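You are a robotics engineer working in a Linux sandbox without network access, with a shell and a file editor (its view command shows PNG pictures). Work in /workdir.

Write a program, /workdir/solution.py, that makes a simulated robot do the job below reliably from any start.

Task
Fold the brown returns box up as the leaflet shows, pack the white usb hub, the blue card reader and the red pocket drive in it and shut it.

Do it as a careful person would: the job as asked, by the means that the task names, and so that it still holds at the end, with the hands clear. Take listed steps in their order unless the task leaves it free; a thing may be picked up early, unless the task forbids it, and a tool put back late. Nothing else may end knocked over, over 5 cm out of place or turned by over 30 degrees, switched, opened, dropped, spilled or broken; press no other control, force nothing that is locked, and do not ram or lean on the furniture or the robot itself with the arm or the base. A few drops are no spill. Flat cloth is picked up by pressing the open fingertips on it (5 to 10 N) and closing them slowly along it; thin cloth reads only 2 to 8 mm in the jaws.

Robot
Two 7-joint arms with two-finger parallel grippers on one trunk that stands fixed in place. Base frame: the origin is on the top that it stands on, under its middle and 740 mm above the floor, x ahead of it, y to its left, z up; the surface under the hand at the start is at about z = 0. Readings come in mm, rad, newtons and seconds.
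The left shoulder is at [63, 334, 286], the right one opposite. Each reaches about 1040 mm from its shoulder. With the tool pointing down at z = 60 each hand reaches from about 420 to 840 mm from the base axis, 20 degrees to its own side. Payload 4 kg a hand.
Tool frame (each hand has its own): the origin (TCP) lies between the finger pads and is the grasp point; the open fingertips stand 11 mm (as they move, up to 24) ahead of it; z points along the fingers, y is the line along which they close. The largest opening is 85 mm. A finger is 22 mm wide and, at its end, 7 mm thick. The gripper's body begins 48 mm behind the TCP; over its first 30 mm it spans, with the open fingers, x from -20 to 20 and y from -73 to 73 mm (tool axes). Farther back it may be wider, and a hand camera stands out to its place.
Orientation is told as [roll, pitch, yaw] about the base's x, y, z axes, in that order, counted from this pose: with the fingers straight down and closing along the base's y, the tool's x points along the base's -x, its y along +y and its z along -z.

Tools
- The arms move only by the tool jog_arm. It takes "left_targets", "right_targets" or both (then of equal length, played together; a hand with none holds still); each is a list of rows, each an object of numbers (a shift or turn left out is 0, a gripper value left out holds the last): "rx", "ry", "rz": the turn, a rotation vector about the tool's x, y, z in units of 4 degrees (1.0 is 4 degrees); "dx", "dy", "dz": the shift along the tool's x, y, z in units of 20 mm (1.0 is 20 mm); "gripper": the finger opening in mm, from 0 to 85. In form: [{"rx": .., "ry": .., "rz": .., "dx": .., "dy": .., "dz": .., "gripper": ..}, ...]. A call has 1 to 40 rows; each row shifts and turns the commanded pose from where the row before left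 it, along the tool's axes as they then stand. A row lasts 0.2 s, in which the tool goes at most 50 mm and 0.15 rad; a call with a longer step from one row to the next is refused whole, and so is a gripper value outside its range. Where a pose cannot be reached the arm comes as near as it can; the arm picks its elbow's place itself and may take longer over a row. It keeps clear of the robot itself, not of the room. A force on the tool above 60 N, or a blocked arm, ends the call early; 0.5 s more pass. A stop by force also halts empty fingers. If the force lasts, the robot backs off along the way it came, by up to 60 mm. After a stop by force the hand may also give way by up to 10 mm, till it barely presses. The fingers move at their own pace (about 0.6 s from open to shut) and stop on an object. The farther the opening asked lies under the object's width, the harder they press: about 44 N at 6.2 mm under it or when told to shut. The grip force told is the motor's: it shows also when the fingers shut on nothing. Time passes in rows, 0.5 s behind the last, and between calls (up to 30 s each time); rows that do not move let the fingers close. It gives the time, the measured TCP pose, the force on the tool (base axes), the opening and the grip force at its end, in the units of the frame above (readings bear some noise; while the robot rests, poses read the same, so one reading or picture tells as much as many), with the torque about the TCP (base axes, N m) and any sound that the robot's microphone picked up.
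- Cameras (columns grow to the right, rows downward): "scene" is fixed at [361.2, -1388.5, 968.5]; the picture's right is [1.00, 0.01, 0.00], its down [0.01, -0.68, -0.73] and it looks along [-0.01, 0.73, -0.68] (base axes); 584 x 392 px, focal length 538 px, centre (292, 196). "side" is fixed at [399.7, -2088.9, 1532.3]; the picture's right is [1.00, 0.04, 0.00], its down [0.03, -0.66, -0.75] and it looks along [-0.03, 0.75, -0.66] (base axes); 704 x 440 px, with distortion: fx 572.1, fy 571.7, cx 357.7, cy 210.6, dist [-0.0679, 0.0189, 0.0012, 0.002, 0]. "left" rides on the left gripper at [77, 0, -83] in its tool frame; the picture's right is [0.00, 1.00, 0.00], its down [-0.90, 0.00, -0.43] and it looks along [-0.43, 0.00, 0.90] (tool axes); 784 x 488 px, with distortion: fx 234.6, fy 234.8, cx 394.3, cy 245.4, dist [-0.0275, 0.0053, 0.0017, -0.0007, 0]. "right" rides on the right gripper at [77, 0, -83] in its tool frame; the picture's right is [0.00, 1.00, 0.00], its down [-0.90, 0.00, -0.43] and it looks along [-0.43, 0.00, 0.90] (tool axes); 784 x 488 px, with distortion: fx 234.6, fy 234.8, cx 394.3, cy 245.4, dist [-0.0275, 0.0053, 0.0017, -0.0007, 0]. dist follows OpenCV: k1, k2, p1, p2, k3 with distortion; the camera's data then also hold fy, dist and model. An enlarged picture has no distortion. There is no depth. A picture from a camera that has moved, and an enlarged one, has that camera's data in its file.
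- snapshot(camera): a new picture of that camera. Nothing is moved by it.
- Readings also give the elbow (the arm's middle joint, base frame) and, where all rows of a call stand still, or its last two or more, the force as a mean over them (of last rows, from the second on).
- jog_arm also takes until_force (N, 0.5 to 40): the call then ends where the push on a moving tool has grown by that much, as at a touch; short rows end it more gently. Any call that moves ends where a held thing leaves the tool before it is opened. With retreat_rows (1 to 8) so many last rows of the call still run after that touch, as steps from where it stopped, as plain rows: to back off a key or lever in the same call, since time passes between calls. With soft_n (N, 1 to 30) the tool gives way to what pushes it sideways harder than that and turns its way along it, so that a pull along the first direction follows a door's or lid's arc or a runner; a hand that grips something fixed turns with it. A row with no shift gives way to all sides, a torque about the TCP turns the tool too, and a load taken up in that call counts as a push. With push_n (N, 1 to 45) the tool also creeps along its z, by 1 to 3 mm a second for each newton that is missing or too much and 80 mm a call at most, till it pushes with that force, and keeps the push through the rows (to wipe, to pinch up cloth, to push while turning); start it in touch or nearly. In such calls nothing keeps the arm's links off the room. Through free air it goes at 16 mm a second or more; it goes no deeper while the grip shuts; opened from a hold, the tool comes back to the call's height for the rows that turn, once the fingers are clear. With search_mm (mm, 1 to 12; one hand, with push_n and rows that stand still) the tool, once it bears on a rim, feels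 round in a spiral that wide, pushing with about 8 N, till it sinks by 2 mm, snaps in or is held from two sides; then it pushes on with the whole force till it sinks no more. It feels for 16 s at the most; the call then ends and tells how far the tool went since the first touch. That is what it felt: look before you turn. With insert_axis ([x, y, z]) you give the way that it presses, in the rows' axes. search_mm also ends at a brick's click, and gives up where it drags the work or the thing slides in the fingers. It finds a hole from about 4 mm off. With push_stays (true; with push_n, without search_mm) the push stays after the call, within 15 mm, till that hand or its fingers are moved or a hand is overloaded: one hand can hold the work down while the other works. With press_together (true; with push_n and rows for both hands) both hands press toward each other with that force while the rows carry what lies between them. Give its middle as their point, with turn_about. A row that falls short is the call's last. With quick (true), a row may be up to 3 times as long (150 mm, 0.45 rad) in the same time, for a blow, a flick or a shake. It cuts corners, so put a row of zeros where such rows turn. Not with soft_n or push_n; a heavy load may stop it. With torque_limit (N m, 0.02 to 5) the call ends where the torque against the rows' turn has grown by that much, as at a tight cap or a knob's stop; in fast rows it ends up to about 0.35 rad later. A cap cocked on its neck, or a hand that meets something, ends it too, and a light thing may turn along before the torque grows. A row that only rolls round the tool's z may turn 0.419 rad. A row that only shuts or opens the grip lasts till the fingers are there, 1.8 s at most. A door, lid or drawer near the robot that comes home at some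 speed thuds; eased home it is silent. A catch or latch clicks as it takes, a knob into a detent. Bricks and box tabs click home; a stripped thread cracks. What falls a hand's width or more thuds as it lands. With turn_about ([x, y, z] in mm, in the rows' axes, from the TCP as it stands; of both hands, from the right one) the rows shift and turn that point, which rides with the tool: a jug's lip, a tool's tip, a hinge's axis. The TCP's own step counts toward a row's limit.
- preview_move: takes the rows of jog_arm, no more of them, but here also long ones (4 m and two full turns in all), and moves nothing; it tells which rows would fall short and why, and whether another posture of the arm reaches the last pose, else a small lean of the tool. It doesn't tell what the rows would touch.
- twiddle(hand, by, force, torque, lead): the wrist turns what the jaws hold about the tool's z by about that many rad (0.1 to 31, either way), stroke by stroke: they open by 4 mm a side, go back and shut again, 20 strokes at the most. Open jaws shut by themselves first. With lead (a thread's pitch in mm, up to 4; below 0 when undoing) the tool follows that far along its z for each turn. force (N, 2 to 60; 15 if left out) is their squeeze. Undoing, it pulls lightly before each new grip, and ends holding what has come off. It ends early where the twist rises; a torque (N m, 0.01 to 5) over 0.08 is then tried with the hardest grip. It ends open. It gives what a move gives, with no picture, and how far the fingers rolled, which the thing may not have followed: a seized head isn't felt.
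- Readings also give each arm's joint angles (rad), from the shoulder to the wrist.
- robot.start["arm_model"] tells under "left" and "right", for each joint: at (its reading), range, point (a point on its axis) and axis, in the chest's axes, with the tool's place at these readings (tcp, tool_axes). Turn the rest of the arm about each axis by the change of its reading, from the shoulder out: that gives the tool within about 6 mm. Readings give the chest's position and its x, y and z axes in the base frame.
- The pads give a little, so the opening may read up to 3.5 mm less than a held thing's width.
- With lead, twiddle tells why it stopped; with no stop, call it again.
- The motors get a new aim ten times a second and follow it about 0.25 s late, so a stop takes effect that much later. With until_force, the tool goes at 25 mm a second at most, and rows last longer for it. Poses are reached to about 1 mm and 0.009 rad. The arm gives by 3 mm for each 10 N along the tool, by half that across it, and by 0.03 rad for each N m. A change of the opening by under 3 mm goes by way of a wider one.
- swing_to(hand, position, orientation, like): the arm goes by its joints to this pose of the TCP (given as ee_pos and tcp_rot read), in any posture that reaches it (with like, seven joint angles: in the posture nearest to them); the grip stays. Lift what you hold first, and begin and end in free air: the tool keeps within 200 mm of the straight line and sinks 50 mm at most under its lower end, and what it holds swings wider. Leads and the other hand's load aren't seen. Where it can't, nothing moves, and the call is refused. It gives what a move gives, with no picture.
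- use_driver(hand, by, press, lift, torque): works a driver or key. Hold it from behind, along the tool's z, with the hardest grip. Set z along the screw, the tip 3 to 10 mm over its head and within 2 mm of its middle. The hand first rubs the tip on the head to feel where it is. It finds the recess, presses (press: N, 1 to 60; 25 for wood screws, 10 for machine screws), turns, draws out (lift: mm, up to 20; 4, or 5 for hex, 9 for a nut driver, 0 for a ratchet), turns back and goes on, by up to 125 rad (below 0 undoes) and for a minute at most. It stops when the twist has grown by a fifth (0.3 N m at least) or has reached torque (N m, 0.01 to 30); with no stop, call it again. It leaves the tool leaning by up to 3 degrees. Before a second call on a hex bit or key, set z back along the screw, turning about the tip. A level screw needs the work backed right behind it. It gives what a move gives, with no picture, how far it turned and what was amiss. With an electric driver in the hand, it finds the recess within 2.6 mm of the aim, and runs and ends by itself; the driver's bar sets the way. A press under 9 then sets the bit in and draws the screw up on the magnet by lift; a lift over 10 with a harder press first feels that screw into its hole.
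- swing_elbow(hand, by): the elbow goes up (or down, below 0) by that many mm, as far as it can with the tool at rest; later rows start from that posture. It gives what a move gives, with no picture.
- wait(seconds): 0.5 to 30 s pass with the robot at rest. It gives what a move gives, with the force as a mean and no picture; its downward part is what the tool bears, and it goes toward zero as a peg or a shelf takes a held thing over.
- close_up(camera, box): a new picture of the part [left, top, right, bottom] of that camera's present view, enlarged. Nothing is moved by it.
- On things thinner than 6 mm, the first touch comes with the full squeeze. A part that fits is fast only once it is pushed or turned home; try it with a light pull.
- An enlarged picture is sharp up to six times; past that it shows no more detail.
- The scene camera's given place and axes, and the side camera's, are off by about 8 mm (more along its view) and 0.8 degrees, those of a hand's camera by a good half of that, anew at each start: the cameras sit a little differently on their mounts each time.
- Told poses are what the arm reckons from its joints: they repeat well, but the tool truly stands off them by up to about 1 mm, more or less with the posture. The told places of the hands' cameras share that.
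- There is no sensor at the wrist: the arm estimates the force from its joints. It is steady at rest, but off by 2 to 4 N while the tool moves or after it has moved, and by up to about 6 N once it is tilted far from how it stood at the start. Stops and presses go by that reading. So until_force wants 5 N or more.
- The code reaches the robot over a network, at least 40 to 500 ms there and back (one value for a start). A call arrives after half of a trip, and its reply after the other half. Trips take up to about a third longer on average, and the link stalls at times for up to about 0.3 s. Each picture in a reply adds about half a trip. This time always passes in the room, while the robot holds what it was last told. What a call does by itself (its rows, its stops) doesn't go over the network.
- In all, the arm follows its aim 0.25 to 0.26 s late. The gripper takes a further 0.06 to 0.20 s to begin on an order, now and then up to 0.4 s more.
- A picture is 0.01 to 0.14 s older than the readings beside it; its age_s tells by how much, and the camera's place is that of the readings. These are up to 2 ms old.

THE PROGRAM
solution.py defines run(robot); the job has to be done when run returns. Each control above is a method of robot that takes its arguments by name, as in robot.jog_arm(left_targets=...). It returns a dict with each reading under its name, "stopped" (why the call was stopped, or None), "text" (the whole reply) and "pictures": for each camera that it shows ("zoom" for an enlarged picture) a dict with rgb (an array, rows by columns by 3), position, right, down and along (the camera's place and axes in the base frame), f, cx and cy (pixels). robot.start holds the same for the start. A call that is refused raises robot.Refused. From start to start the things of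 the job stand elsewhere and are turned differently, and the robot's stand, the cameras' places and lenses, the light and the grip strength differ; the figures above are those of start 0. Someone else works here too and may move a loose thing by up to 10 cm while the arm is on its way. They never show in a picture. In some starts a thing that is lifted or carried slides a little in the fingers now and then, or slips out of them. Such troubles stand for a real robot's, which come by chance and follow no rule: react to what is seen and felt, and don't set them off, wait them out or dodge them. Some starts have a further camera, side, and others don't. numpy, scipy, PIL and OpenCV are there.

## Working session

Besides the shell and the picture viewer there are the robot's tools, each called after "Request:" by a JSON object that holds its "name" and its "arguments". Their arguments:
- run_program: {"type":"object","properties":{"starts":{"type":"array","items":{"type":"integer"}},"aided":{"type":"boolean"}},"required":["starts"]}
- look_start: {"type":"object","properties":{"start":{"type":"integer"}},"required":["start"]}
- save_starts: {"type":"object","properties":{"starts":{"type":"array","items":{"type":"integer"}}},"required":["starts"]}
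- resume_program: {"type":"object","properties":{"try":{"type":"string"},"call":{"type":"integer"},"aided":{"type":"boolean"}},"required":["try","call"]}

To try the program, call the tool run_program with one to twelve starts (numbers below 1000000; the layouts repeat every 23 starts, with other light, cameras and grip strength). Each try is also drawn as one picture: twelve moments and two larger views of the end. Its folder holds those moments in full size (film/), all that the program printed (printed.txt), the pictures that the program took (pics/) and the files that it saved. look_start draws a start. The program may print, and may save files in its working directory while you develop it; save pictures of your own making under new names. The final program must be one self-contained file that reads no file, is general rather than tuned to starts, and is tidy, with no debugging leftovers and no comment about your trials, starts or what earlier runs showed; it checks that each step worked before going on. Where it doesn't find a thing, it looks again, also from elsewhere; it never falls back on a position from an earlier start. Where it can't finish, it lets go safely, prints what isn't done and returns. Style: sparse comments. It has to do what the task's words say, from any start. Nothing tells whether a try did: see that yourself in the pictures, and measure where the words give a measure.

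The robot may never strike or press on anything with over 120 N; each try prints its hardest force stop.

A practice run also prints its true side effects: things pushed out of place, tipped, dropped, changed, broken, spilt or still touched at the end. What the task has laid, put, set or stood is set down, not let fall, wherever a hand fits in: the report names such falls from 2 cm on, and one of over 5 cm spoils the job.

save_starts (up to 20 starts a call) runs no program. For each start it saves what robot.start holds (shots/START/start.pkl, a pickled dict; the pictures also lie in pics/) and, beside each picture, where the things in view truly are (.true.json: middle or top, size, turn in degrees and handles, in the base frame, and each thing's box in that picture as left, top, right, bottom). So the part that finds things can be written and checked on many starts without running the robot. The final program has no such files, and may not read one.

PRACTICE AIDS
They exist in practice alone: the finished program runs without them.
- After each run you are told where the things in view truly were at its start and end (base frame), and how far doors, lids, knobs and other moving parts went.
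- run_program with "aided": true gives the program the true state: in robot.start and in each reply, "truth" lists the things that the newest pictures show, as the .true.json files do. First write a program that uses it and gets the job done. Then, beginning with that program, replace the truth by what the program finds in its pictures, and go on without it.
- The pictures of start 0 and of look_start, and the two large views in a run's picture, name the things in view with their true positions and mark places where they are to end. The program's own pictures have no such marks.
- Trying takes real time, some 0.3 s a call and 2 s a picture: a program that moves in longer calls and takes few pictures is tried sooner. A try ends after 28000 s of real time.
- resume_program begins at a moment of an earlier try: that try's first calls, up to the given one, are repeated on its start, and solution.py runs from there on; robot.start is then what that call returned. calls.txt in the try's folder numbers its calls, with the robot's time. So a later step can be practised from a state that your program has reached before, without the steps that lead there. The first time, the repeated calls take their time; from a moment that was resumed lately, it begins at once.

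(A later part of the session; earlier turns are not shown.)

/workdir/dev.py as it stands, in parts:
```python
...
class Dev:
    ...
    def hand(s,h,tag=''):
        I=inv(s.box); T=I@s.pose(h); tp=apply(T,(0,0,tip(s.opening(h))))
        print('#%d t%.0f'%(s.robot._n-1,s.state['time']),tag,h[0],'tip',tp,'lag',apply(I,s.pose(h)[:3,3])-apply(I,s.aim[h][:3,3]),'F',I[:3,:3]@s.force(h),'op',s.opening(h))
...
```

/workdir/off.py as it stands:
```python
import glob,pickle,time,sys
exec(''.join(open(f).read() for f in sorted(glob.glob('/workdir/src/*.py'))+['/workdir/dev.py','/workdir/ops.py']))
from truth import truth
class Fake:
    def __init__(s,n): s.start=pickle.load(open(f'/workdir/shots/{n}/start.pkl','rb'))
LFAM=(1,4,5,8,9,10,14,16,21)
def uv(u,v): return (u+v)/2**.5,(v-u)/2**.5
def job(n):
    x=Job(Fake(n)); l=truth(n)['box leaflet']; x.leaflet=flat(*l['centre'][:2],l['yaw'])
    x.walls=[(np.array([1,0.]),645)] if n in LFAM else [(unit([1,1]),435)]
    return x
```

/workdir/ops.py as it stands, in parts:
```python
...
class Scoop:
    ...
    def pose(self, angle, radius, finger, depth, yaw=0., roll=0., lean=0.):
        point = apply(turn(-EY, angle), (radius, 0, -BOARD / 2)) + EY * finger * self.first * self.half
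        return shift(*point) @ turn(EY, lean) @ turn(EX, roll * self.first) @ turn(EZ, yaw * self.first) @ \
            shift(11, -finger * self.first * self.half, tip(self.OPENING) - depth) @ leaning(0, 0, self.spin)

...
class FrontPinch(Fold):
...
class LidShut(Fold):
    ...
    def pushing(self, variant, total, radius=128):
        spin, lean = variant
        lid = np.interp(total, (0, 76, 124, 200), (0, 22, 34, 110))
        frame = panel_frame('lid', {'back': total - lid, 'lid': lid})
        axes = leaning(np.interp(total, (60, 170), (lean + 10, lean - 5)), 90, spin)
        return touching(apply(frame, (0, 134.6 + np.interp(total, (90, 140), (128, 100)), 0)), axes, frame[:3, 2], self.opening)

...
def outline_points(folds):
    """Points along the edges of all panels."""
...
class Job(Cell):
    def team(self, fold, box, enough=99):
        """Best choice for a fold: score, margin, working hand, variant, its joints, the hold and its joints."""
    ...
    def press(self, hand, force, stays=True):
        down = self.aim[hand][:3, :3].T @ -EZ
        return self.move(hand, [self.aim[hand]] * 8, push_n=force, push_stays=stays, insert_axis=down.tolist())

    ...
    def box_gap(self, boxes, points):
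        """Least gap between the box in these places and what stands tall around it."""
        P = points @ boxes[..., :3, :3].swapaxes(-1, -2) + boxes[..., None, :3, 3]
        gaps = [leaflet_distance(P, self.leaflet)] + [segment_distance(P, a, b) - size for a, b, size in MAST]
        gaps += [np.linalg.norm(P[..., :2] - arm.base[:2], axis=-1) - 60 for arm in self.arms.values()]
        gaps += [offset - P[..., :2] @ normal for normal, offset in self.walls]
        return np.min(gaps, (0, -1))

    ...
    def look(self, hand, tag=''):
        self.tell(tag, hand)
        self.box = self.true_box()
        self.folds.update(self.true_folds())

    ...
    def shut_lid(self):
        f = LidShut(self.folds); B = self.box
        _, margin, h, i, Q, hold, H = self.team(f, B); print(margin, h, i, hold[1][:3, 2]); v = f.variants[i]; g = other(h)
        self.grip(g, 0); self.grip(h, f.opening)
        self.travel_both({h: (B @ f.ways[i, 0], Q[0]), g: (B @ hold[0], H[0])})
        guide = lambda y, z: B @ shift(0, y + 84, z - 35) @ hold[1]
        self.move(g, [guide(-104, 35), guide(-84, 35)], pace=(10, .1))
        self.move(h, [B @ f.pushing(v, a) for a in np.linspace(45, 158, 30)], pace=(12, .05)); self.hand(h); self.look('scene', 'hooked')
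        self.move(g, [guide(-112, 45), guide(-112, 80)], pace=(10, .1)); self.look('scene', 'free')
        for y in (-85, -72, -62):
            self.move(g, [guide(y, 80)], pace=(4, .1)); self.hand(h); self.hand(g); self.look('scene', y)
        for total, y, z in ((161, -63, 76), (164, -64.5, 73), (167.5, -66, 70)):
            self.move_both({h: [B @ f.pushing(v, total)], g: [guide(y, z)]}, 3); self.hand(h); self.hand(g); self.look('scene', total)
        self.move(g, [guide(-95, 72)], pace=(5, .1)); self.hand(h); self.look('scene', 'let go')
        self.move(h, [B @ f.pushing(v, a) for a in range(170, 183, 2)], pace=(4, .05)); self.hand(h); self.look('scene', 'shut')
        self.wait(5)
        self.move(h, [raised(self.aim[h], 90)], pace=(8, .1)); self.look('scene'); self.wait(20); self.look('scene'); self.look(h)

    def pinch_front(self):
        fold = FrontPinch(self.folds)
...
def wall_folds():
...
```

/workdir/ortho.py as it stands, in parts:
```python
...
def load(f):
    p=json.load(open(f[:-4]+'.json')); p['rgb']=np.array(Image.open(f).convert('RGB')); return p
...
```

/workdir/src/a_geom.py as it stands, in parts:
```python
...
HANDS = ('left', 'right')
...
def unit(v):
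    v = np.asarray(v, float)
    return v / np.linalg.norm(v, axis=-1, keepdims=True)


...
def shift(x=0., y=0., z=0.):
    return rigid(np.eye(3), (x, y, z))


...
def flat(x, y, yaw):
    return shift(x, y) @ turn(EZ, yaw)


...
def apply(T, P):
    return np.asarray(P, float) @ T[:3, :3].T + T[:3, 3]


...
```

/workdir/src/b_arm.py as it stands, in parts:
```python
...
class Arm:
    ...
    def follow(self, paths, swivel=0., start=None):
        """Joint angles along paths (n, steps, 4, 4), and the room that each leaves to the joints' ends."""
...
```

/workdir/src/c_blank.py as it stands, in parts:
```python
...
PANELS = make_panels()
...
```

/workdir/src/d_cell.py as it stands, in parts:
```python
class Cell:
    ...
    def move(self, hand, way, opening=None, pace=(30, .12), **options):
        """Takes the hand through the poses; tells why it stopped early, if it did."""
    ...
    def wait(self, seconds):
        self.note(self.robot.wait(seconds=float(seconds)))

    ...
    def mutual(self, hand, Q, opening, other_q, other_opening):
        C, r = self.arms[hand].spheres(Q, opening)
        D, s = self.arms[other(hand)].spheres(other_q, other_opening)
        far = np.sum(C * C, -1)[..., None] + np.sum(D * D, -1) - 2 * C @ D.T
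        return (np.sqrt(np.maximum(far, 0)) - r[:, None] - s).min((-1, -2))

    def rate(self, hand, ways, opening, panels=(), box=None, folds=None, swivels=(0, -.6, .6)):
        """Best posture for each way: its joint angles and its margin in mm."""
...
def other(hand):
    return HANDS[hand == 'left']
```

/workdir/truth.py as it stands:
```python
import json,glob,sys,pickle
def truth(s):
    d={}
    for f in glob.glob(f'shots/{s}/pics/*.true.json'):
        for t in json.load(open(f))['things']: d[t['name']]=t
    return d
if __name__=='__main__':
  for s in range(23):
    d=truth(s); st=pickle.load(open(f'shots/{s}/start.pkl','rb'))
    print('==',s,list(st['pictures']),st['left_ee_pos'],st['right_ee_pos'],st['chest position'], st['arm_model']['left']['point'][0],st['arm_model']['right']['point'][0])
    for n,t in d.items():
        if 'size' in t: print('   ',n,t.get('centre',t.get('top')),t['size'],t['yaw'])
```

Request:
{"name": "resume_program", "arguments": {"try": "runs/049_start22", "call": 355, "aided": true}}

```text
start 22: the program ran to its end; ended at 968 s after 80 calls; force stops 1, the hardest at 68 N; side effects: none; picture: runs/054_start22/film.png
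truly, at the start (base frame, mm): brown returns box middle [245.0, -306.0, 2.0], turned 44.0 degrees; white usb hub middle [475.0, -635.0, 9.0], turned 104.0 degrees; brown returns box inside top [244.0, -305.0, 3.0], turned 44.0 degrees; blue card reader middle [448.0, -490.0, 9.0], turned -36.0 degrees; red pocket drive middle [559.0, -428.0, 8.0], turned -60.0 degrees; box leaflet middle [420.0, -53.0, 133.0], turned -55.0 degrees; brown returns box inner wall middle [361.0, -427.0, 2.0], turned to -0.0 degrees (shut 90.0, open 0.0); brown returns box wall top middle [340.0, -405.0, 2.0], turned to -0.0 degrees (shut 90.0, open 0.0); brown returns box front wall middle [320.0, -384.0, 2.0], turned to -0.0 degrees (shut 90.0, open 0.0); brown returns box left front ear middle [231.0, -469.0, 2.0], turned to -0.0 degrees (shut 90.0, open 0.0); brown returns box right front ear middle [408.0, -298.0, 2.0], turned to -0.0 degrees (shut 90.0, open 0.0); brown returns box right side middle [333.0, -220.0, 2.0], turned to 0.0 degrees (shut 90.0, open 0.0)
truly, at the end (base frame, mm): brown returns box middle [301.0, -341.0, 2.0], turned -120.0 degrees; white usb hub middle [523.0, -806.0, 9.0], turned 45.0 degrees; brown returns box inside top [303.0, -342.0, 3.0], turned -120.0 degrees; blue card reader middle [594.0, -721.0, 9.0], turned -135.0 degrees; red pocket drive middle [707.0, -396.0, 8.0], turned -135.0 degrees; brown returns box wall top middle [233.0, -302.0, 54.0], turned to 95.0 degrees (shut 90.0, open 0.0); brown returns box lid flap middle [242.0, -307.0, 75.0], turned to 90.4 degrees (shut 90.0, open 0.0); brown returns box front wall middle [230.0, -300.0, 28.0], turned to 89.5 degrees (shut 90.0, open 0.0); brown returns box inner wall middle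 [236.0, -304.0, 28.0], turned to 84.2 degrees (shut 90.0, open 0.0); brown returns box lid middle [311.0, -346.0, 76.0], turned to 77.8 degrees (shut 90.0, open 0.0); brown returns box left lid wing middle [348.0, -264.0, 57.0], turned to 94.9 degrees (shut 90.0, open 0.0); brown returns box right lid wing middle [258.0, -421.0, 57.0], turned to 91.5 degrees (shut 90.0, open 0.0); brown returns box left side middle [349.0, -257.0, 28.0], turned to 89.9 degrees (shut 90.0, open 0.0); brown returns box right side middle [253.0, -425.0, 28.0], turned to 89.9 degrees (shut 90.0, open 0.0); brown returns box back wall middle [373.0, -382.0, 28.0], turned to 86.2 degrees (shut 90.0, open 0.0); brown returns box right back ear middle [336.0, -438.0, 28.0], turned to 89.4 degrees (shut 90.0, open 0.0)
truly, parts that move: brown returns box inner wall turns from 90 (shut) to 0 (open) degrees: -0 at the start, -0 to 99.2 on the way, 84.2 at the end; brown returns box wall top turns from 90 (shut) to 0 (open) degrees: -0 at the start, -0 to 95.1 on the way, 95 at the end; brown returns box front wall turns from 90 (shut) to 0 (open) degrees: -0 at the start, -0 to 90.4 on the way, 89.5 at the end; brown returns box left front ear turns from 90 (shut) to 0 (open) degrees: -0 at the start, -0 to -0 on the way, -0 at the end; brown returns box right front ear turns from 90 (shut) to 0 (open) degrees: -0 at the start, -0 to -0 on the way, -0 at the end; brown returns box right side turns from 90 (shut) to 0 (open) degrees: 0 at the start, 0 to 90 on the way, 89.9 at the end; brown returns box back wall turns from 90 (shut) to 0 (open) degrees: -1.1 at the start, -1.2 to 90.5 on the way, 86.2 at the end; brown returns box right back ear turns from 90 (shut) to 0 (open) degrees: 84.8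 at the start, 84.7 to 90 on the way, 89.4 at the end
x [294.0, -339.0, 3.0] -120.0 1 back=26 lid=31
#41 t868  r tip [ 43.   21.7 172. ] lag [-0.6 -2.2 -1.9] F [0.3 2.4 1.5] op 40.0
#42 t868 up box [294.0, -338.0, 2.0] -120.0 0 back=87 ear++=89 lid=35
#48 t888 rest box [295.0, -338.0, 2.0] -120.0 0 back=44 ear++=87 ear-+=87 lid=17
23.350275617308636 right 3 [ 0.3  0.4 -0.9]
#55 t918  r tip [ -0.4 -11.   94.1] lag [-0.3 -0.3  0.6] F [-0.4  0.2  2. ] op 40.0
#56 t918 hooked box [295.0, -337.0, 2.0] -120.0 0 back=90 ear++=90 lid=67
#58 t920 free box [295.0, -337.0, 2.0] -120.0 0 
#59 t923  r tip [ 0.5 -8.7 94.9] lag [-0.3  1.4  1.4] F [-0.1  0.   4.7] op 40.0
#59 t923  l tip [  2.2 -95.6  74.5] lag [-0.1 -0.8 -1.6] F [-1.4 -4.6 -1. ] op 0.0
#60 t923 -85 box [296.0, -337.0, 2.0] -120.0 0 flap=77
#61 t925  r tip [  1.2 -10.8  94. ] lag [-0.1  0.3  0.5] F [-0.2 -0.6  2.2] op 40.0
#61 t925  l tip [  2.6 -82.4  76. ] lag [-0.2  0.2 -0.2] F [-0.6 -0.3  0. ] op 0.0
#62 t925 -72 box [299.0, -340.0, 2.0] -121.0 0 lid=69 flap=87
#63 t926  r tip [  0.3 -14.4  94.6] lag [-0.2  0.7  1.1] F [-0.2  0.3  3.4] op 40.0
#63 t926  l tip [  2.4 -77.6  76. ] lag [-0.7 -1.  -0.1] F [-2.6 -4.8 -1.6] op 0.0
#64 t926 -62 box [299.0, -340.0, 2.0] -121.0 0 back=89 flap=99
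#65 t928  r tip [  0.5 -27.4  93. ] lag [-0.2 -0.1  0.5] F [0.7 1.4 1.3] op 40.0
#65 t928  l tip [  3.2 -77.8  72.8] lag [ 0.1 -0.2  0.6] F [ 0.5 -4.1 -1.1] op 0.0
#66 t928 161 box [300.0, -340.0, 2.0] -120.0 0 back=90 lid=71 flap=102
#67 t930  r tip [  0.9 -28.2  90.8] lag [0.2 1.6 3.3] F [-0.3  1.9 10.6] op 40.3
#67 t930  l tip [  1.5 -79.6  69.3] lag [-0.6  0.4  0.1] F [-0.1  0.2 -0.6] op 0.0
#68 t930 164 box [302.0, -341.0, 2.0] -120.0 0 lid=74 flap=94
#69 t932  r tip [  0.8 -29.   89.1] lag [-0.1  4.3  7.5] F [-0.1  3.8 25.3] op 41.6
#69 t932  l tip [  2.1 -83.7  66.3] lag [-0.2  0.1  0.1] F [-0.5 -1.6  1. ] op 0.0
#70 t932 167.5 box [302.0, -341.0, 2.0] -120.0 0 back=87 lid=76 flap=92 rim=88 inner=92
#71 t934  r tip [  0.9 -29.1  88.8] lag [-0.   4.2  7.3] F [ 0.2  3.5 24.8] op 41.1
#72 t934 let go box [302.0, -341.0, 2.0] -120.0 0 rim=90 inner=89
  #73 stopped in row 7 (right hand): the force on the tool passed its limit at 68 N (the reading stops so far: 2, the hardest at 68 N
#73 t936  r tip [  0.8 -28.1  88.5] lag [0. 0. 0.] F [ 1.2 -0.2  7.2] op 40.3
#74 t936 shut box [301.0, -341.0, 2.0] -120.0 0 lid=78 flap=90 rim=95 inner=84
#77 t946  box [301.0, -341.0, 2.0] -120.0 0 
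#79 t967  box [301.0, -341.0, 2.0] -120.0 0 
#80 t967  box [301.0, -341.0, 2.0] -120.0 0
```

```bash
cd /workdir && python3 - <<'EOF'
s=open('ops.py').read()
s=s.replace("np.interp(total, (90, 140), (128, 100))","np.interp(total, (90, 125, 135, 157), (128, 110, 110, 70))")
a=s.index("        self.move(g, [guide(-112, 45)"); b=s.index("        self.wait(5)\n")
s=s[:a]+'''        self.move(g, [guide(-112, 45), guide(-112, 80)], pace=(10, .1)); self.look('scene', 'free')
        for y, z in ((-85, 79), (-72, 77), (-60, 74)):
            self.move(g, [guide(y, z)], pace=(4, .1)); self.hand(h); self.hand(g); self.look('scene', y)
        self.press(h, 10); self.hand(h); self.hand(g); self.look('scene', 'pressed')
        for y in (-58, -54):
            self.move(g, [guide(y, 69)], pace=(2, .1)); self.hand(h); self.hand(g); self.look('scene', y)
        self.move(g, [guide(-95, 72)], pace=(5, .1)); self.hand(h); self.look('scene', 'let go')
        self.aim[h] = self.pose(h)
        for _ in range(3):
            self.press(h, 12); self.hand(h); self.look('scene', 'shut')
'''+s[b:]
open('ops.py','w').write(s)
EOF
cat > e1.py <<'EOF'
class X(Dev,Job): pass
TRAY={('side',1):90,('side',-1):90,'front':90,'rim':85,'inner':95,**{('ear',s,e):87 for s in(1,-1) for e in (1,-1)}}
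def run(robot):
    x=X(robot); x.leaflet=flat(420,-53,-55); x.walls=[(unit([1,1]),435)]; x.folds={**TRAY,('wing',1):92,('wing',-1):95}
    x.look('scene')
    x.shut_lid()
EOF
./m; grep -n "edge" runs/054_start22/printed.txt
```

```text
13:#23 t819 edge box [294.0, -339.0, 2.0] -120.0 0 flap=69
```

Request:
{"name": "resume_program", "arguments": {"try": "runs/054_start22", "call": 403, "aided": true}}

```text
start 22: the program ran to its end; ended at 975 s after 37 calls; force stops 0; side effects: none; picture: runs/055_start22/film.png
truly, at the start (base frame, mm): brown returns box middle [245.0, -306.0, 2.0], turned 44.0 degrees; white usb hub middle [475.0, -635.0, 9.0], turned 104.0 degrees; brown returns box inside top [244.0, -305.0, 3.0], turned 44.0 degrees; blue card reader middle [448.0, -490.0, 9.0], turned -36.0 degrees; red pocket drive middle [559.0, -428.0, 8.0], turned -60.0 degrees; box leaflet middle [420.0, -53.0, 133.0], turned -55.0 degrees; brown returns box inner wall middle [361.0, -427.0, 2.0], turned to -0.0 degrees (shut 90.0, open 0.0); brown returns box wall top middle [340.0, -405.0, 2.0], turned to -0.0 degrees (shut 90.0, open 0.0); brown returns box front wall middle [320.0, -384.0, 2.0], turned to -0.0 degrees (shut 90.0, open 0.0); brown returns box left front ear middle [231.0, -469.0, 2.0], turned to -0.0 degrees (shut 90.0, open 0.0); brown returns box right front ear middle [408.0, -298.0, 2.0], turned to -0.0 degrees (shut 90.0, open 0.0); brown returns box right side middle [333.0, -220.0, 2.0], turned to 0.0 degrees (shut 90.0, open 0.0)
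truly, at the end (base frame, mm): brown returns box middle [295.0, -339.0, 2.0], turned -120.0 degrees; white usb hub middle [523.0, -806.0, 9.0], turned 45.0 degrees; brown returns box inside top [297.0, -340.0, 3.0], turned -120.0 degrees; blue card reader middle [594.0, -721.0, 9.0], turned -135.0 degrees; red pocket drive middle [707.0, -396.0, 8.0], turned -135.0 degrees; brown returns box wall top middle [227.0, -299.0, 55.0], turned to 81.6 degrees (shut 90.0, open 0.0); brown returns box front wall middle [224.0, -297.0, 28.0], turned to 89.5 degrees (shut 90.0, open 0.0); brown returns box inner wall middle [231.0, -301.0, 29.0], turned to 97.6 degrees (shut 90.0, open 0.0); brown returns box lid flap middle [235.0, -303.0, 26.0], turned to 85.1 degrees (shut 90.0, open 0.0); brown returns box lid middle [301.0, -342.0, 51.0], turned to 94.7 degrees (shut 90.0, open 0.0); brown returns box back wall middle [366.0, -380.0, 28.0], turned to 87.8 degrees (shut 90.0, open 0.0); brown returns box left lid wing middle [345.0, -263.0, 31.0], turned to 94.2 degrees (shut 90.0, open 0.0); brown returns box left side middle [344.0, -255.0, 28.0], turned to 89.9 degrees (shut 90.0, open 0.0); brown returns box right back ear middle [329.0, -436.0, 28.0], turned to 89.5 degrees (shut 90.0, open 0.0); brown returns box right lid wing middle [253.0, -420.0, 31.0], turned to 91.2 degrees (shut 90.0, open 0.0); brown returns box right side middle [246.0, -422.0, 28.0], turned to 89.9 degrees (shut 90.0, open 0.0)
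truly, parts that move: brown returns box inner wall turns from 90 (shut) to 0 (open) degrees: -0 at the start, -0 to 99.2 on the way, 97.6 at the end; brown returns box wall top turns from 90 (shut) to 0 (open) degrees: -0 at the start, -0 to 81.6 on the way, 81.6 at the end; brown returns box front wall turns from 90 (shut) to 0 (open) degrees: -0 at the start, -0 to 90.4 on the way, 89.5 at the end; brown returns box left front ear turns from 90 (shut) to 0 (open) degrees: -0 at the start, -0 to 89.9 on the way, 89.6 at the end; brown returns box right front ear turns from 90 (shut) to 0 (open) degrees: -0 at the start, -0 to -0 on the way, -0 at the end; brown returns box right side turns from 90 (shut) to 0 (open) degrees: 0 at the start, 0 to 90 on the way, 89.9 at the end; brown returns box back wall turns from 90 (shut) to 0 (open) degrees: -1.1 at the start, -1.2 to 90.5 on the way, 87.8 at the end; brown returns box right back ear turns from 90 (shut) to 0 (open) degrees: 84.8 at the start, 84.7 to 90 on the way, 89.5 at the end
#1 t888  box [295.0, -338.0, 2.0] -120.0 0 rim=82 ear--=90 flap=70 inner=98 front=90 side-=90 lid=17 wing+=92 ear-+=87 side+=90 back=44
23.350275617308636 right 3 [ 0.3  0.4 -0.9]
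#8 t918  r tip [ 0.6 17.6 82.4] lag [0.6 0.5 0.2] F [-0.4  1.3  1.9] op 40.0
#9 t918 hooked box [294.0, -338.0, 2.0] -120.0 0 lid=67 ear-+=90 back=90 wing-=95 ear++=90
#11 t920 free box [293.0, -338.0, 2.0] -120.0 0 
#12 t923  r tip [-0.5 20.  83.7] lag [0.6 1.1 1.5] F [0.7 1.1 5.6] op 40.0
#12 t923  l tip [  0.3 -94.3  73.1] lag [-0.  -0.7 -2. ] F [-0.5 -4.9 -2.3] op 0.0
#13 t923 -85 box [293.0, -338.0, 2.0] -120.0 0 flap=78
#14 t925  r tip [-0.8 20.9 85. ] lag [0.2 2.  2.8] F [0.9 1.  9.1] op 40.3
#14 t925  l tip [  0.2 -81.4  70.5] lag [-0.1 -0.8 -2.6] F [ 0.2 -2.9 -3.8] op 0.0
#15 t925 -72 box [293.0, -338.0, 2.0] -120.0 0 flap=97 lid=65
#16 t927  r tip [-0.8 19.3 82.8] lag [0.2 0.4 0.6] F [0.  1.4 3.1] op 40.0
#16 t927  l tip [  1.1 -69.6  69.4] lag [ 0.7 -1.  -0.7] F [-0.6 -3.9 -0.6] op 0.0
#17 t927 -60 box [293.0, -337.0, 1.0] -120.0 0 flap=116 lid=66
#18 t930  r tip [ 0.1 19.8 78.8] lag [0. 0. 0.] F [-0.9  1.   7.7] op 40.3
#18 t930  l tip [  1.5 -68.7  68.6] lag [ 0.3 -0.6 -1.5] F [-1.4 -4.4 -2. ] op 0.0
#19 t930 pressed box [293.0, -337.0, 2.0] -120.0 0 lid=72 back=88
#20 t931  r tip [-0.2 20.5 76.3] lag [-0.3  0.7 -2.5] F [-0.4  0.8  7.2] op 40.3
#20 t931  l tip [  1.5 -66.5  63.4] lag [ 0.3 -0.4 -1.7] F [-0.2 -4.4 -1.9] op 0.0
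#21 t931 -58 box [293.0, -337.0, 2.0] -120.0 0 flap=118 lid=77
#22 t933  r tip [ 0.1 20.4 75.4] lag [ 0.   0.6 -3.4] F [-0.   0.8  9.8] op 40.3
#22 t933  l tip [  1.4 -63.1  63.1] lag [ 0.2 -0.9 -2. ] F [-1.7 -5.  -2.4] op 0.0
#23 t933 -54 box [293.0, -337.0, 2.0] -120.0 0 flap=125 back=86
#24 t936  r tip [-0.3 18.6 66.9] lag [ -0.4  -1.1 -11.9] F [-0.1 -2.8  4.7] op 40.3
#25 t936 let go box [293.0, -338.0, 1.0] -120.0 0 flap=92 lid=86
#26 t938  r tip [-0.9 18.7 57. ] lag [0. 0. 0.] F [ 1.  -2.5 11.7] op 40.3
#27 t938 shut box [295.0, -339.0, 2.0] -120.0 0 flap=85 lid=95
#28 t941  r tip [-0.8 16.6 57. ] lag [0. 0. 0.] F [ 1.1 -2.6 12.2] op 40.3
#29 t941 shut box [295.0, -339.0, 2.0] -120.0 0 
#30 t944  r tip [-0.8 16.6 57. ] lag [0. 0. 0.] F [ 1.  -2.5 12.1] op 40.3
#31 t944 shut box [295.0, -339.0, 2.0] -120.0 0 
#34 t953  box [295.0, -339.0, 2.0] -120.0 0 
#36 t974  box [295.0, -339.0, 2.0] -120.0 0 
#37 t974  box [295.0, -339.0, 2.0] -120.0 0
```

```bash
cd /workdir && cp ops.py bak/ops_055.py
cat > t.py <<'EOF'
from off import *
n=int(sys.argv[1])
x=job(n)
F=wall_folds(); F.append(FrontPinch({**F[-1].folds,'front':50,'rim':56,'inner':35}))
pts=outline_points({})
def ok(B):
    if x.box_gap(B,pts)<10: return False
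    P=apply(B,pts)
    if n in LFAM: return (P[:,0]>-70).all() and (P[:,0]<630).all() and (P[:,1]>-450).all() and (P[:,1]<850).all()
    u,v=(P[:,0]-P[:,1])/2**.5,(P[:,0]+P[:,1])/2**.5
    return (u>-240).all() and (u<1040).all() and (v>-272).all() and (v<420).all()
res=[];t=time.time()
for X in range(100,800,40):
  for Y in range(-700,700,40):
    for a in range(-180,180,15):
        B=flat(X,Y,a)@shift(0,-60)
        if not ok(B): continue
        sc=[round(x.team(f,B,15)[0]) for f in F]
        res.append((sum(s>0 for s in sc),min(sc),np.round(B[:2,3]).tolist(),a,sc))
print(len(res),time.time()-t)
res.sort(reverse=True)
for r in res[:16]: print(r)
pickle.dump(res,open(f'/tmp/resw{n}.pkl','wb'))
EOF
(OMP_NUM_THREADS=1 timeout 550 python3 t.py 22 > /tmp/o22.txt &  OMP_NUM_THREADS=1 timeout 550 python3 t.py 1 > /tmp/o1.txt; wait); cat /tmp/o22.txt /tmp/o1.txt
cat > t2.py <<'EOF'
from off import *
import cv2
ims=[]
for n in range(23):
    t=truth(n); im=np.full((330,240,3),255,np.uint8)
    px=lambda P:np.int32(np.stack([(np.asarray(P)[...,0]+450)/6,(900-np.asarray(P)[...,1])/6],-1))
    tb=[(-70,-450),(630,-450),(630,850),(-70,850)] if n in LFAM else [uv(*p) for p in[(-240,-272),(1040,-272),(1040,420),(-240,420)]]
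    cv2.fillPoly(im,[px(tb)],(180,220,180))
    for k,v in t.items():
        if k=='brown returns box':
            B=flat(*v['centre'][:2],v['yaw'])
            for p in PANELS.values(): cv2.fillPoly(im,[px(apply(B,[(*q,0) for q in p[3]]))],(80,130,180))
        for key,c,(a,b) in(('hub',(90,90,90),(47,16)),('reader',(255,0,0),(35,21)),('drive',(0,0,255),(42,25)),('leaflet',(200,200,200),(210,97))):
            if key in k and 'goal' not in k:
                B=flat(*v['centre'][:2],v['yaw']); cv2.fillPoly(im,[px(apply(B,[(a,b,0),(-a,b,0),(-a,-b,0),(a,-b,0)]))],c)
                if key=='leaflet': cv2.line(im,*map(tuple,px(apply(B,[(-210,60,0),(210,60,0)])).tolist()),(0,0,0),1)
    for b in[(60,330),(60,-330),(0,0)]: cv2.circle(im,px(b).tolist(),9,(0,0,0),1)
    s=Fake(n).start
    for h in HANDS: cv2.circle(im,px(s[h+'_ee_pos']).tolist(),3,(255,0,255),-1)
    cv2.putText(im,str(n),(5,20),0,.6,(0,0,0)); ims.append(im)
ims.append(im*0)
cv2.imwrite('lay.png',np.vstack([np.hstack(ims[i:i+8]) for i in range(0,24,8)]))
EOF
python3 t2.py
```

```text
235 113.3337938785553
(9, 10, [462.0, -502.0], 45, [22, 18, 33, 35, 28, 19, 10, 38, 20])
(9, 10, [432.0, -490.0], 60, [22, 18, 18, 35, 20, 21, 10, 19, 17])
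(9, 10, [422.0, -502.0], 45, [21, 18, 33, 38, 20, 14, 10, 34, 34])
(8, -3, [432.0, -530.0], 60, [7, 9, 28, 33, 18, 23, -3, 28, 10])
(8, -3, [422.0, -542.0], 45, [22, 15, 33, 25, 31, 19, -3, 33, 18])
(8, -99, [478.0, -436.0], 75, [-99, 15, 23, 28, 18, 23, 12, 30, 4])
(8, -99, [410.0, -512.0], 30, [21, 18, 38, 40, 34, -99, 10, 40, 40])
(7, -99, [472.0, -490.0], 60, [22, 15, 29, 34, 29, 23, -3, 19, -99])
(7, -99, [472.0, -530.0], 60, [22, 7, 30, 23, 24, 23, -3, 20, -99])
(7, -99, [462.0, -542.0], 45, [22, 15, 30, 34, 29, 28, -3, 33, -99])
(7, -99, [422.0, -582.0], 45, [16, 15, 20, 33, 15, 23, -6, 30, -99])
(6, -99, [524.0, -598.0], -15, [-99, -99, 17, 25, 25, 8, -99, 21, 21])
(6, -99, [518.0, -476.0], 75, [11, 11, 30, 33, 18, 23, -3, -99, -99])
(6, -99, [512.0, -490.0], 60, [22, 15, 33, 35, 23, 31, -3, -99, -99])
(6, -99, [502.0, -542.0], 45, [22, 15, 27, 35, 31, 23, -5, -99, -99])
(6, -99, [498.0, -498.0], -135, [25, 10, 20, 18, 31, 33, -99, -99, -99])
131 74.60567378997803
(8, -4, [382.0, 582.0], 135, [25, 1, 17, 17, 23, 15, -4, 17, 20])
(7, -99, [352.0, -250.0], 60, [5, -99, 30, 29, 40, 2, -99, 27, 18])
(7, -99, [342.0, 622.0], 135, [25, -99, 30, 24, 20, 18, -99, 16, 15])
(7, -99, [330.0, -232.0], 30, [20, -99, 40, 6, 30, 40, -99, 21, 34])
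(7, -99, [260.0, 640.0], -180, [2, 15, 35, 33, -99, 28, -99, 35, 35])
(7, -99, [204.0, 638.0], -165, [1, 15, 35, 33, -99, 28, -99, 33, 33])
(6, -99, [382.0, 622.0], 135, [18, -99, 28, 8, 26, 26, -99, 11, -99])
(6, -99, [370.0, 632.0], 150, [-5, -99, 35, 17, 22, 29, -99, 28, 11])
(6, -99, [352.0, -210.0], 60, [-99, -99, 17, 30, 40, 15, -99, 34, 18])
(6, -99, [342.0, -222.0], 45, [-99, -99, 24, 14, 40, 16, -99, 26, 40])
(6, -99, [318.0, 596.0], 105, [25, -99, 10, 10, 6, -99, -9, 10, 10])
(6, -99, [288.0, -190.0], -120, [-99, 19, 7, 40, -99, 15, -99, 29, 38])
(6, -99, [276.0, -118.0], 15, [-99, 27, 17, -99, 22, 8, -99, 19, 16])
(6, -99, [258.0, -138.0], -135, [-99, 14, 40, 40, 11, 15, -99, -99, 16])
(5, -99, [398.0, 596.0], 105, [25, -99, 17, 6, 25, 5, -99, -99, -99])
(5, -99, [398.0, 556.0], 105, [25, -99, 19, 3, 17, 6, -99, -99, -99])
```

View /workdir/lay.png

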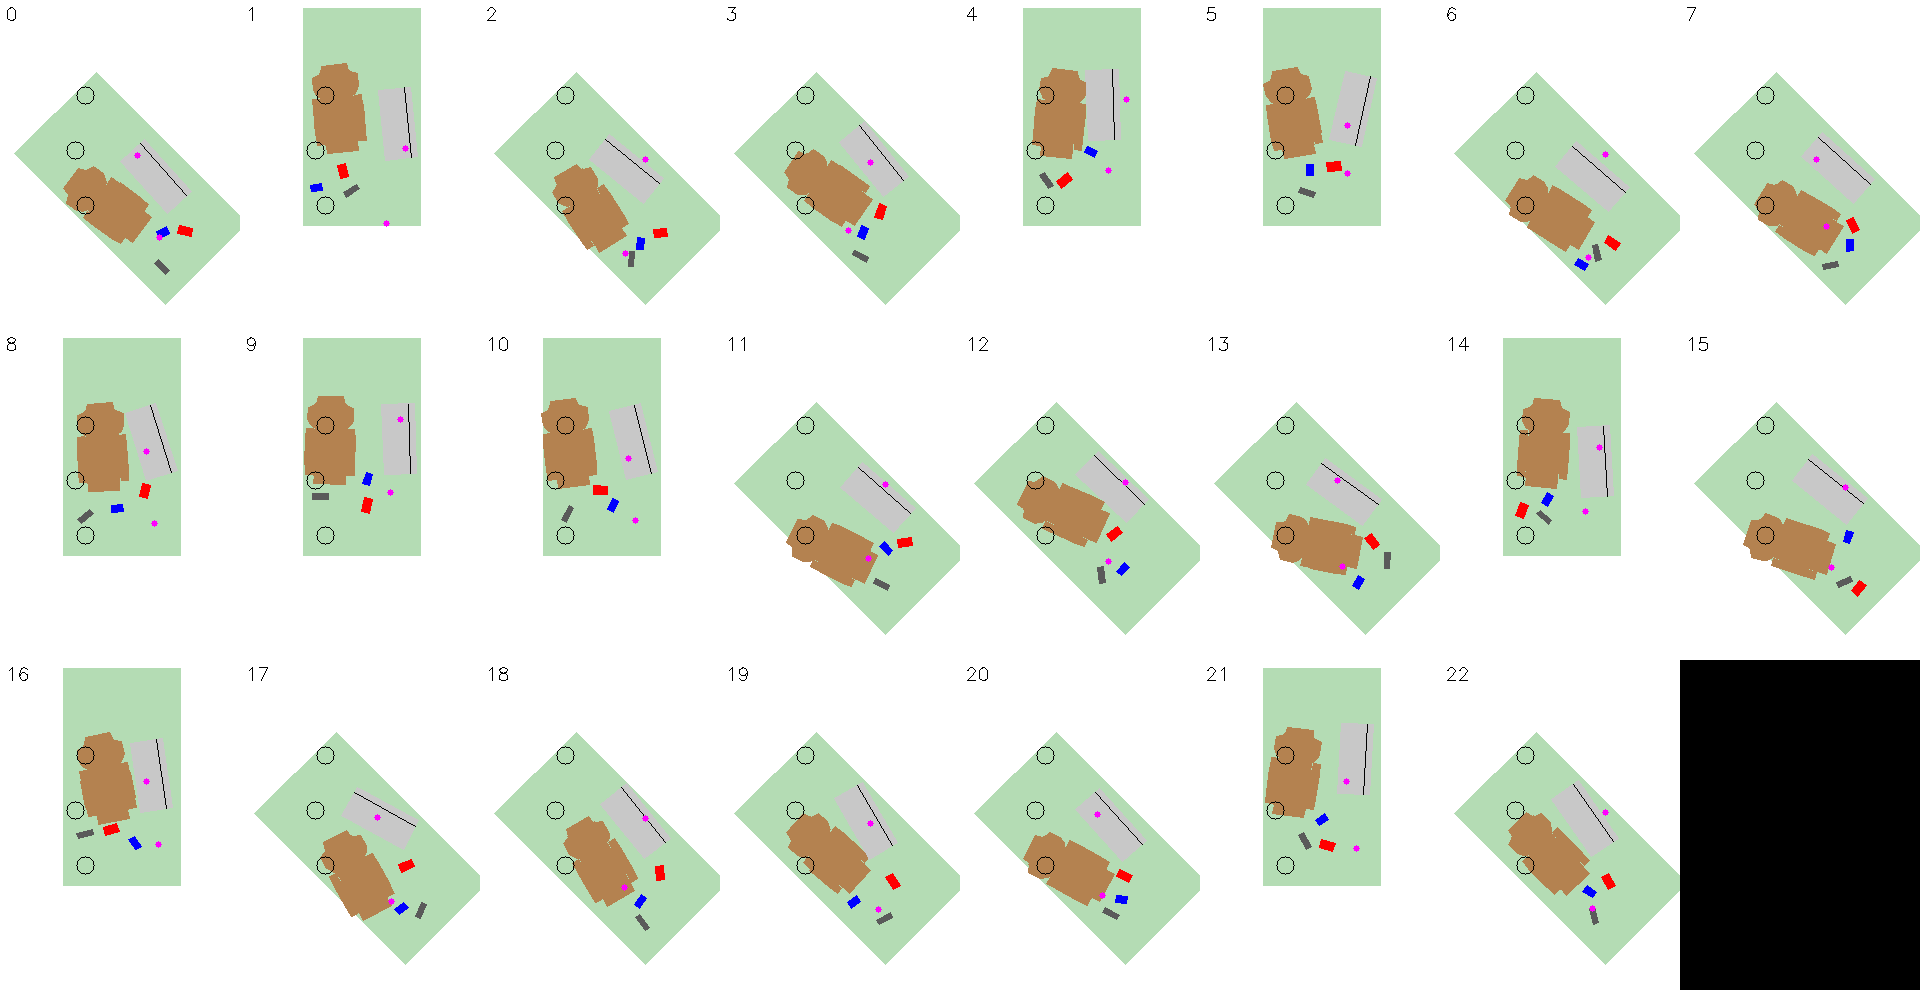

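```bash
cd /workdir; python3 - <<'EOF'
import pickle,numpy as np
for n in (1,22):
    res=pickle.load(open(f'/tmp/resw{n}.pkl','rb'))
    S=np.array([r[4] for r in res])
    print(n,'per step count>12',(S>12).sum(0),'max',S.max(0))
    for name,idx in (('s+',[0]),('s-',[1]),('sides',[0,1]),('ears',[2,3,4,5]),('front',[6,7,8]),('raise',[6]),('rollpinch',[7,8])):
        m=S[:,idx].min(1); o=np.argsort(-m)[:6]
        print('  ',name,[(int(m[i]),*map(int,res[i][2]),res[i][3]) for i in o])
EOF
```

```text
1 per step count>12 [38 12 34 27 36 36  0 20 16] max [30 29 40 40 40 40 12 35 40]
   s+ [(30, 276, -198, 15), (26, 276, -238, 15), (25, 382, 582, 135), (25, 342, 622, 135), (25, 398, 596, 105), (25, 358, 596, 105)]
   s- [(29, 248, -150, -120), (27, 276, -118, 15), (21, 208, -150, -120), (19, 288, -190, -120), (18, 280, 540, -90), (18, 282, 524, -75)]
   sides [(13, 236, -118, 15), (4, 244, -82, -165), (2, 260, 640, -180), (1, 382, 582, 135), (1, 204, 638, -165), (1, 244, -42, -165)]
   ears [(18, 342, 622, 135), (17, 370, 632, 150), (15, 382, 582, 135), (15, 352, -210, 60), (15, 392, -250, 60), (14, 342, -222, 45)]
   front [(-4, 382, 582, 135), (-7, 320, 540, 90), (-7, 150, 632, -150), (-7, 242, 596, -105), (-9, 280, 540, 90), (-9, 202, 596, -105)]
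   raise [(12, 222, 462, 135), (-4, 382, 582, 135), (-6, 318, 564, 75), (-7, 320, 540, 90), (-7, 278, 564, 75), (-7, 242, 596, -105)]
   rollpinch [(35, 260, 640, -180), (33, 204, 638, -165), (29, 288, -190, -120), (28, 150, 632, -150), (26, 342, -222, 45), (25, 208, 650, -120)]
22 per step count>12 [ 83  20  77  58 117 126   0  20  13] max [30 20 38 40 38 36 12 40 40]
   s+ [(30, 408, -490, -60), (28, 430, -488, -150), (28, 390, -488, -150), (25, 498, -498, -135), (25, 458, -542, -45), (25, 458, -538, -135)]
   s- [(20, 362, -444, -105), (19, 592, -390, 120), (18, 422, -502, 45), (18, 462, -502, 45), (18, 410, -512, 30), (18, 432, -490, 60)]
   sides [(20, 362, -444, -105), (18, 462, -502, 45), (18, 422, -502, 45), (18, 432, -490, 60), (18, 410, -512, 30), (17, 328, -430, -120)]
   ears [(28, 462, -542, 45), (28, 490, -592, 30), (26, 462, -622, 45), (26, 462, -582, 45), (26, 502, -622, 45), (26, 502, -582, 45)]
   front [(10, 462, -502, 45), (10, 432, -490, 60), (10, 422, -502, 45), (10, 410, -512, 30), (4, 478, -436, 75), (-3, 432, -530, 60)]
   raise [(12, 478, -436, 75), (10, 462, -502, 45), (10, 422, -502, 45), (10, 432, -490, 60), (10, 410, -512, 30), (-3, 432, -530, 60)]
   rollpinch [(40, 410, -512, 30), (34, 422, -502, 45), (25, 448, -490, -60), (22, 408, -490, -60), (22, 564, -558, -15), (21, 524, -598, -15)]
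```

```bash
cd /workdir && cat > t.py <<'EOF'
from off import *
x=job(1)
F=wall_folds(); F.append(FrontPinch({**F[-1].folds,'front':50,'rim':56,'inner':35}))
for P in [(342,-222,45),(380,-230,45),(420,-260,45),(330,-232,30),(400,-230,70)]:
  B=flat(*P)
  for k in (0,1,6):
    f=F[k]; out=[]
    for h in HANDS:
        paths=np.concatenate([B@f.ways]*3); Q,room=x.arms[h].follow(paths,np.repeat((0,-.6,.6),len(f.ways)))
        Q,m=x.rate(h,B@f.ways,f.opening,f.panels,B,f.folds)
        H,hm=x.rate(other(h),B@f.holds,0,PANELS,B,f.folds)
        best=-99
        for i in np.nonzero(m>-20)[0]:
            for j in np.nonzero(hm>0)[0]:
                best=max(best,x.mutual(h,Q[i],f.opening,H[j,-1],0).min())
        out.append((h[0],'room %.2f'%room.max(),'m %.0f'%m.max(),'holds',int((hm>0).sum()),'mut %.0f'%best))
    print(P,k,out)
print(x.arms['right'].low,x.arms['right'].high)
EOF
python3 t.py
```

```text
(342, -222, 45) 0 [('l', 'room 0.93', 'm -11', 'holds', 161, 'mut 59'), ('r', 'room 0.73', 'm -3', 'holds', 243, 'mut 62')]
(342, -222, 45) 1 [('l', 'room 0.24', 'm 34', 'holds', 235, 'mut -16'), ('r', 'room -9.00', 'm -1350', 'holds', 254, 'mut -99')]
(342, -222, 45) 6 [('l', 'room -9.00', 'm -1350', 'holds', 199, 'mut -99'), ('r', 'room 0.46', 'm 40', 'holds', 245, 'mut 58')]
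(380, -230, 45) 0 [('l', 'room 0.84', 'm 0', 'holds', 204, 'mut 59'), ('r', 'room 0.84', 'm 1', 'holds', 240, 'mut 62')]
(380, -230, 45) 1 [('l', 'room 0.05', 'm 6', 'holds', 240, 'mut -3'), ('r', 'room -9.00', 'm -1350', 'holds', 234, 'mut -99')]
(380, -230, 45) 6 [('l', 'room -9.00', 'm -1350', 'holds', 213, 'mut -99'), ('r', 'room 0.57', 'm 40', 'holds', 232, 'mut 59')]
(420, -260, 45) 0 [('l', 'room 0.56', 'm 7', 'holds', 226, 'mut 74'), ('r', 'room 0.87', 'm 8', 'holds', 199, 'mut 71')]
(420, -260, 45) 1 [('l', 'room -9.00', 'm -1350', 'holds', 240, 'mut -99'), ('r', 'room -9.00', 'm -1350', 'holds', 198, 'mut -99')]
(420, -260, 45) 6 [('l', 'room -9.00', 'm -1350', 'holds', 235, 'mut -99'), ('r', 'room 0.70', 'm 8', 'holds', 184, 'mut 59')]
(330, -232, 30) 0 [('l', 'room 0.77', 'm 39', 'holds', 151, 'mut 71'), ('r', 'room 0.70', 'm 38', 'holds', 244, 'mut 82')]
(330, -232, 30) 1 [('l', 'room 0.62', 'm 40', 'holds', 210, 'mut -15'), ('r', 'room -9.00', 'm -1350', 'holds', 245, 'mut -99')]
(330, -232, 30) 6 [('l', 'room -9.00', 'm -1350', 'holds', 188, 'mut -99'), ('r', 'room 0.35', 'm 40', 'holds', 246, 'mut 59')]
(400, -230, 70) 0 [('l', 'room 0.96', 'm -2', 'holds', 219, 'mut 72'), ('r', 'room 0.79', 'm -2', 'holds', 213, 'mut 59')]
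(400, -230, 70) 1 [('l', 'room -9.00', 'm -1350', 'holds', 240, 'mut -99'), ('r', 'room 0.19', 'm 27', 'holds', 237, 'mut 83')]
(400, -230, 70) 6 [('l', 'room -9.00', 'm -1350', 'holds', 228, 'mut -99'), ('r', 'room 0.73', 'm -5', 'holds', 223, 'mut 33')]
[-3.1 -2.2 -3.1  0.  -3.1 -2.  -3.1] [3.1 2.2 3.1 2.5 3.1 2.  3.1]
```

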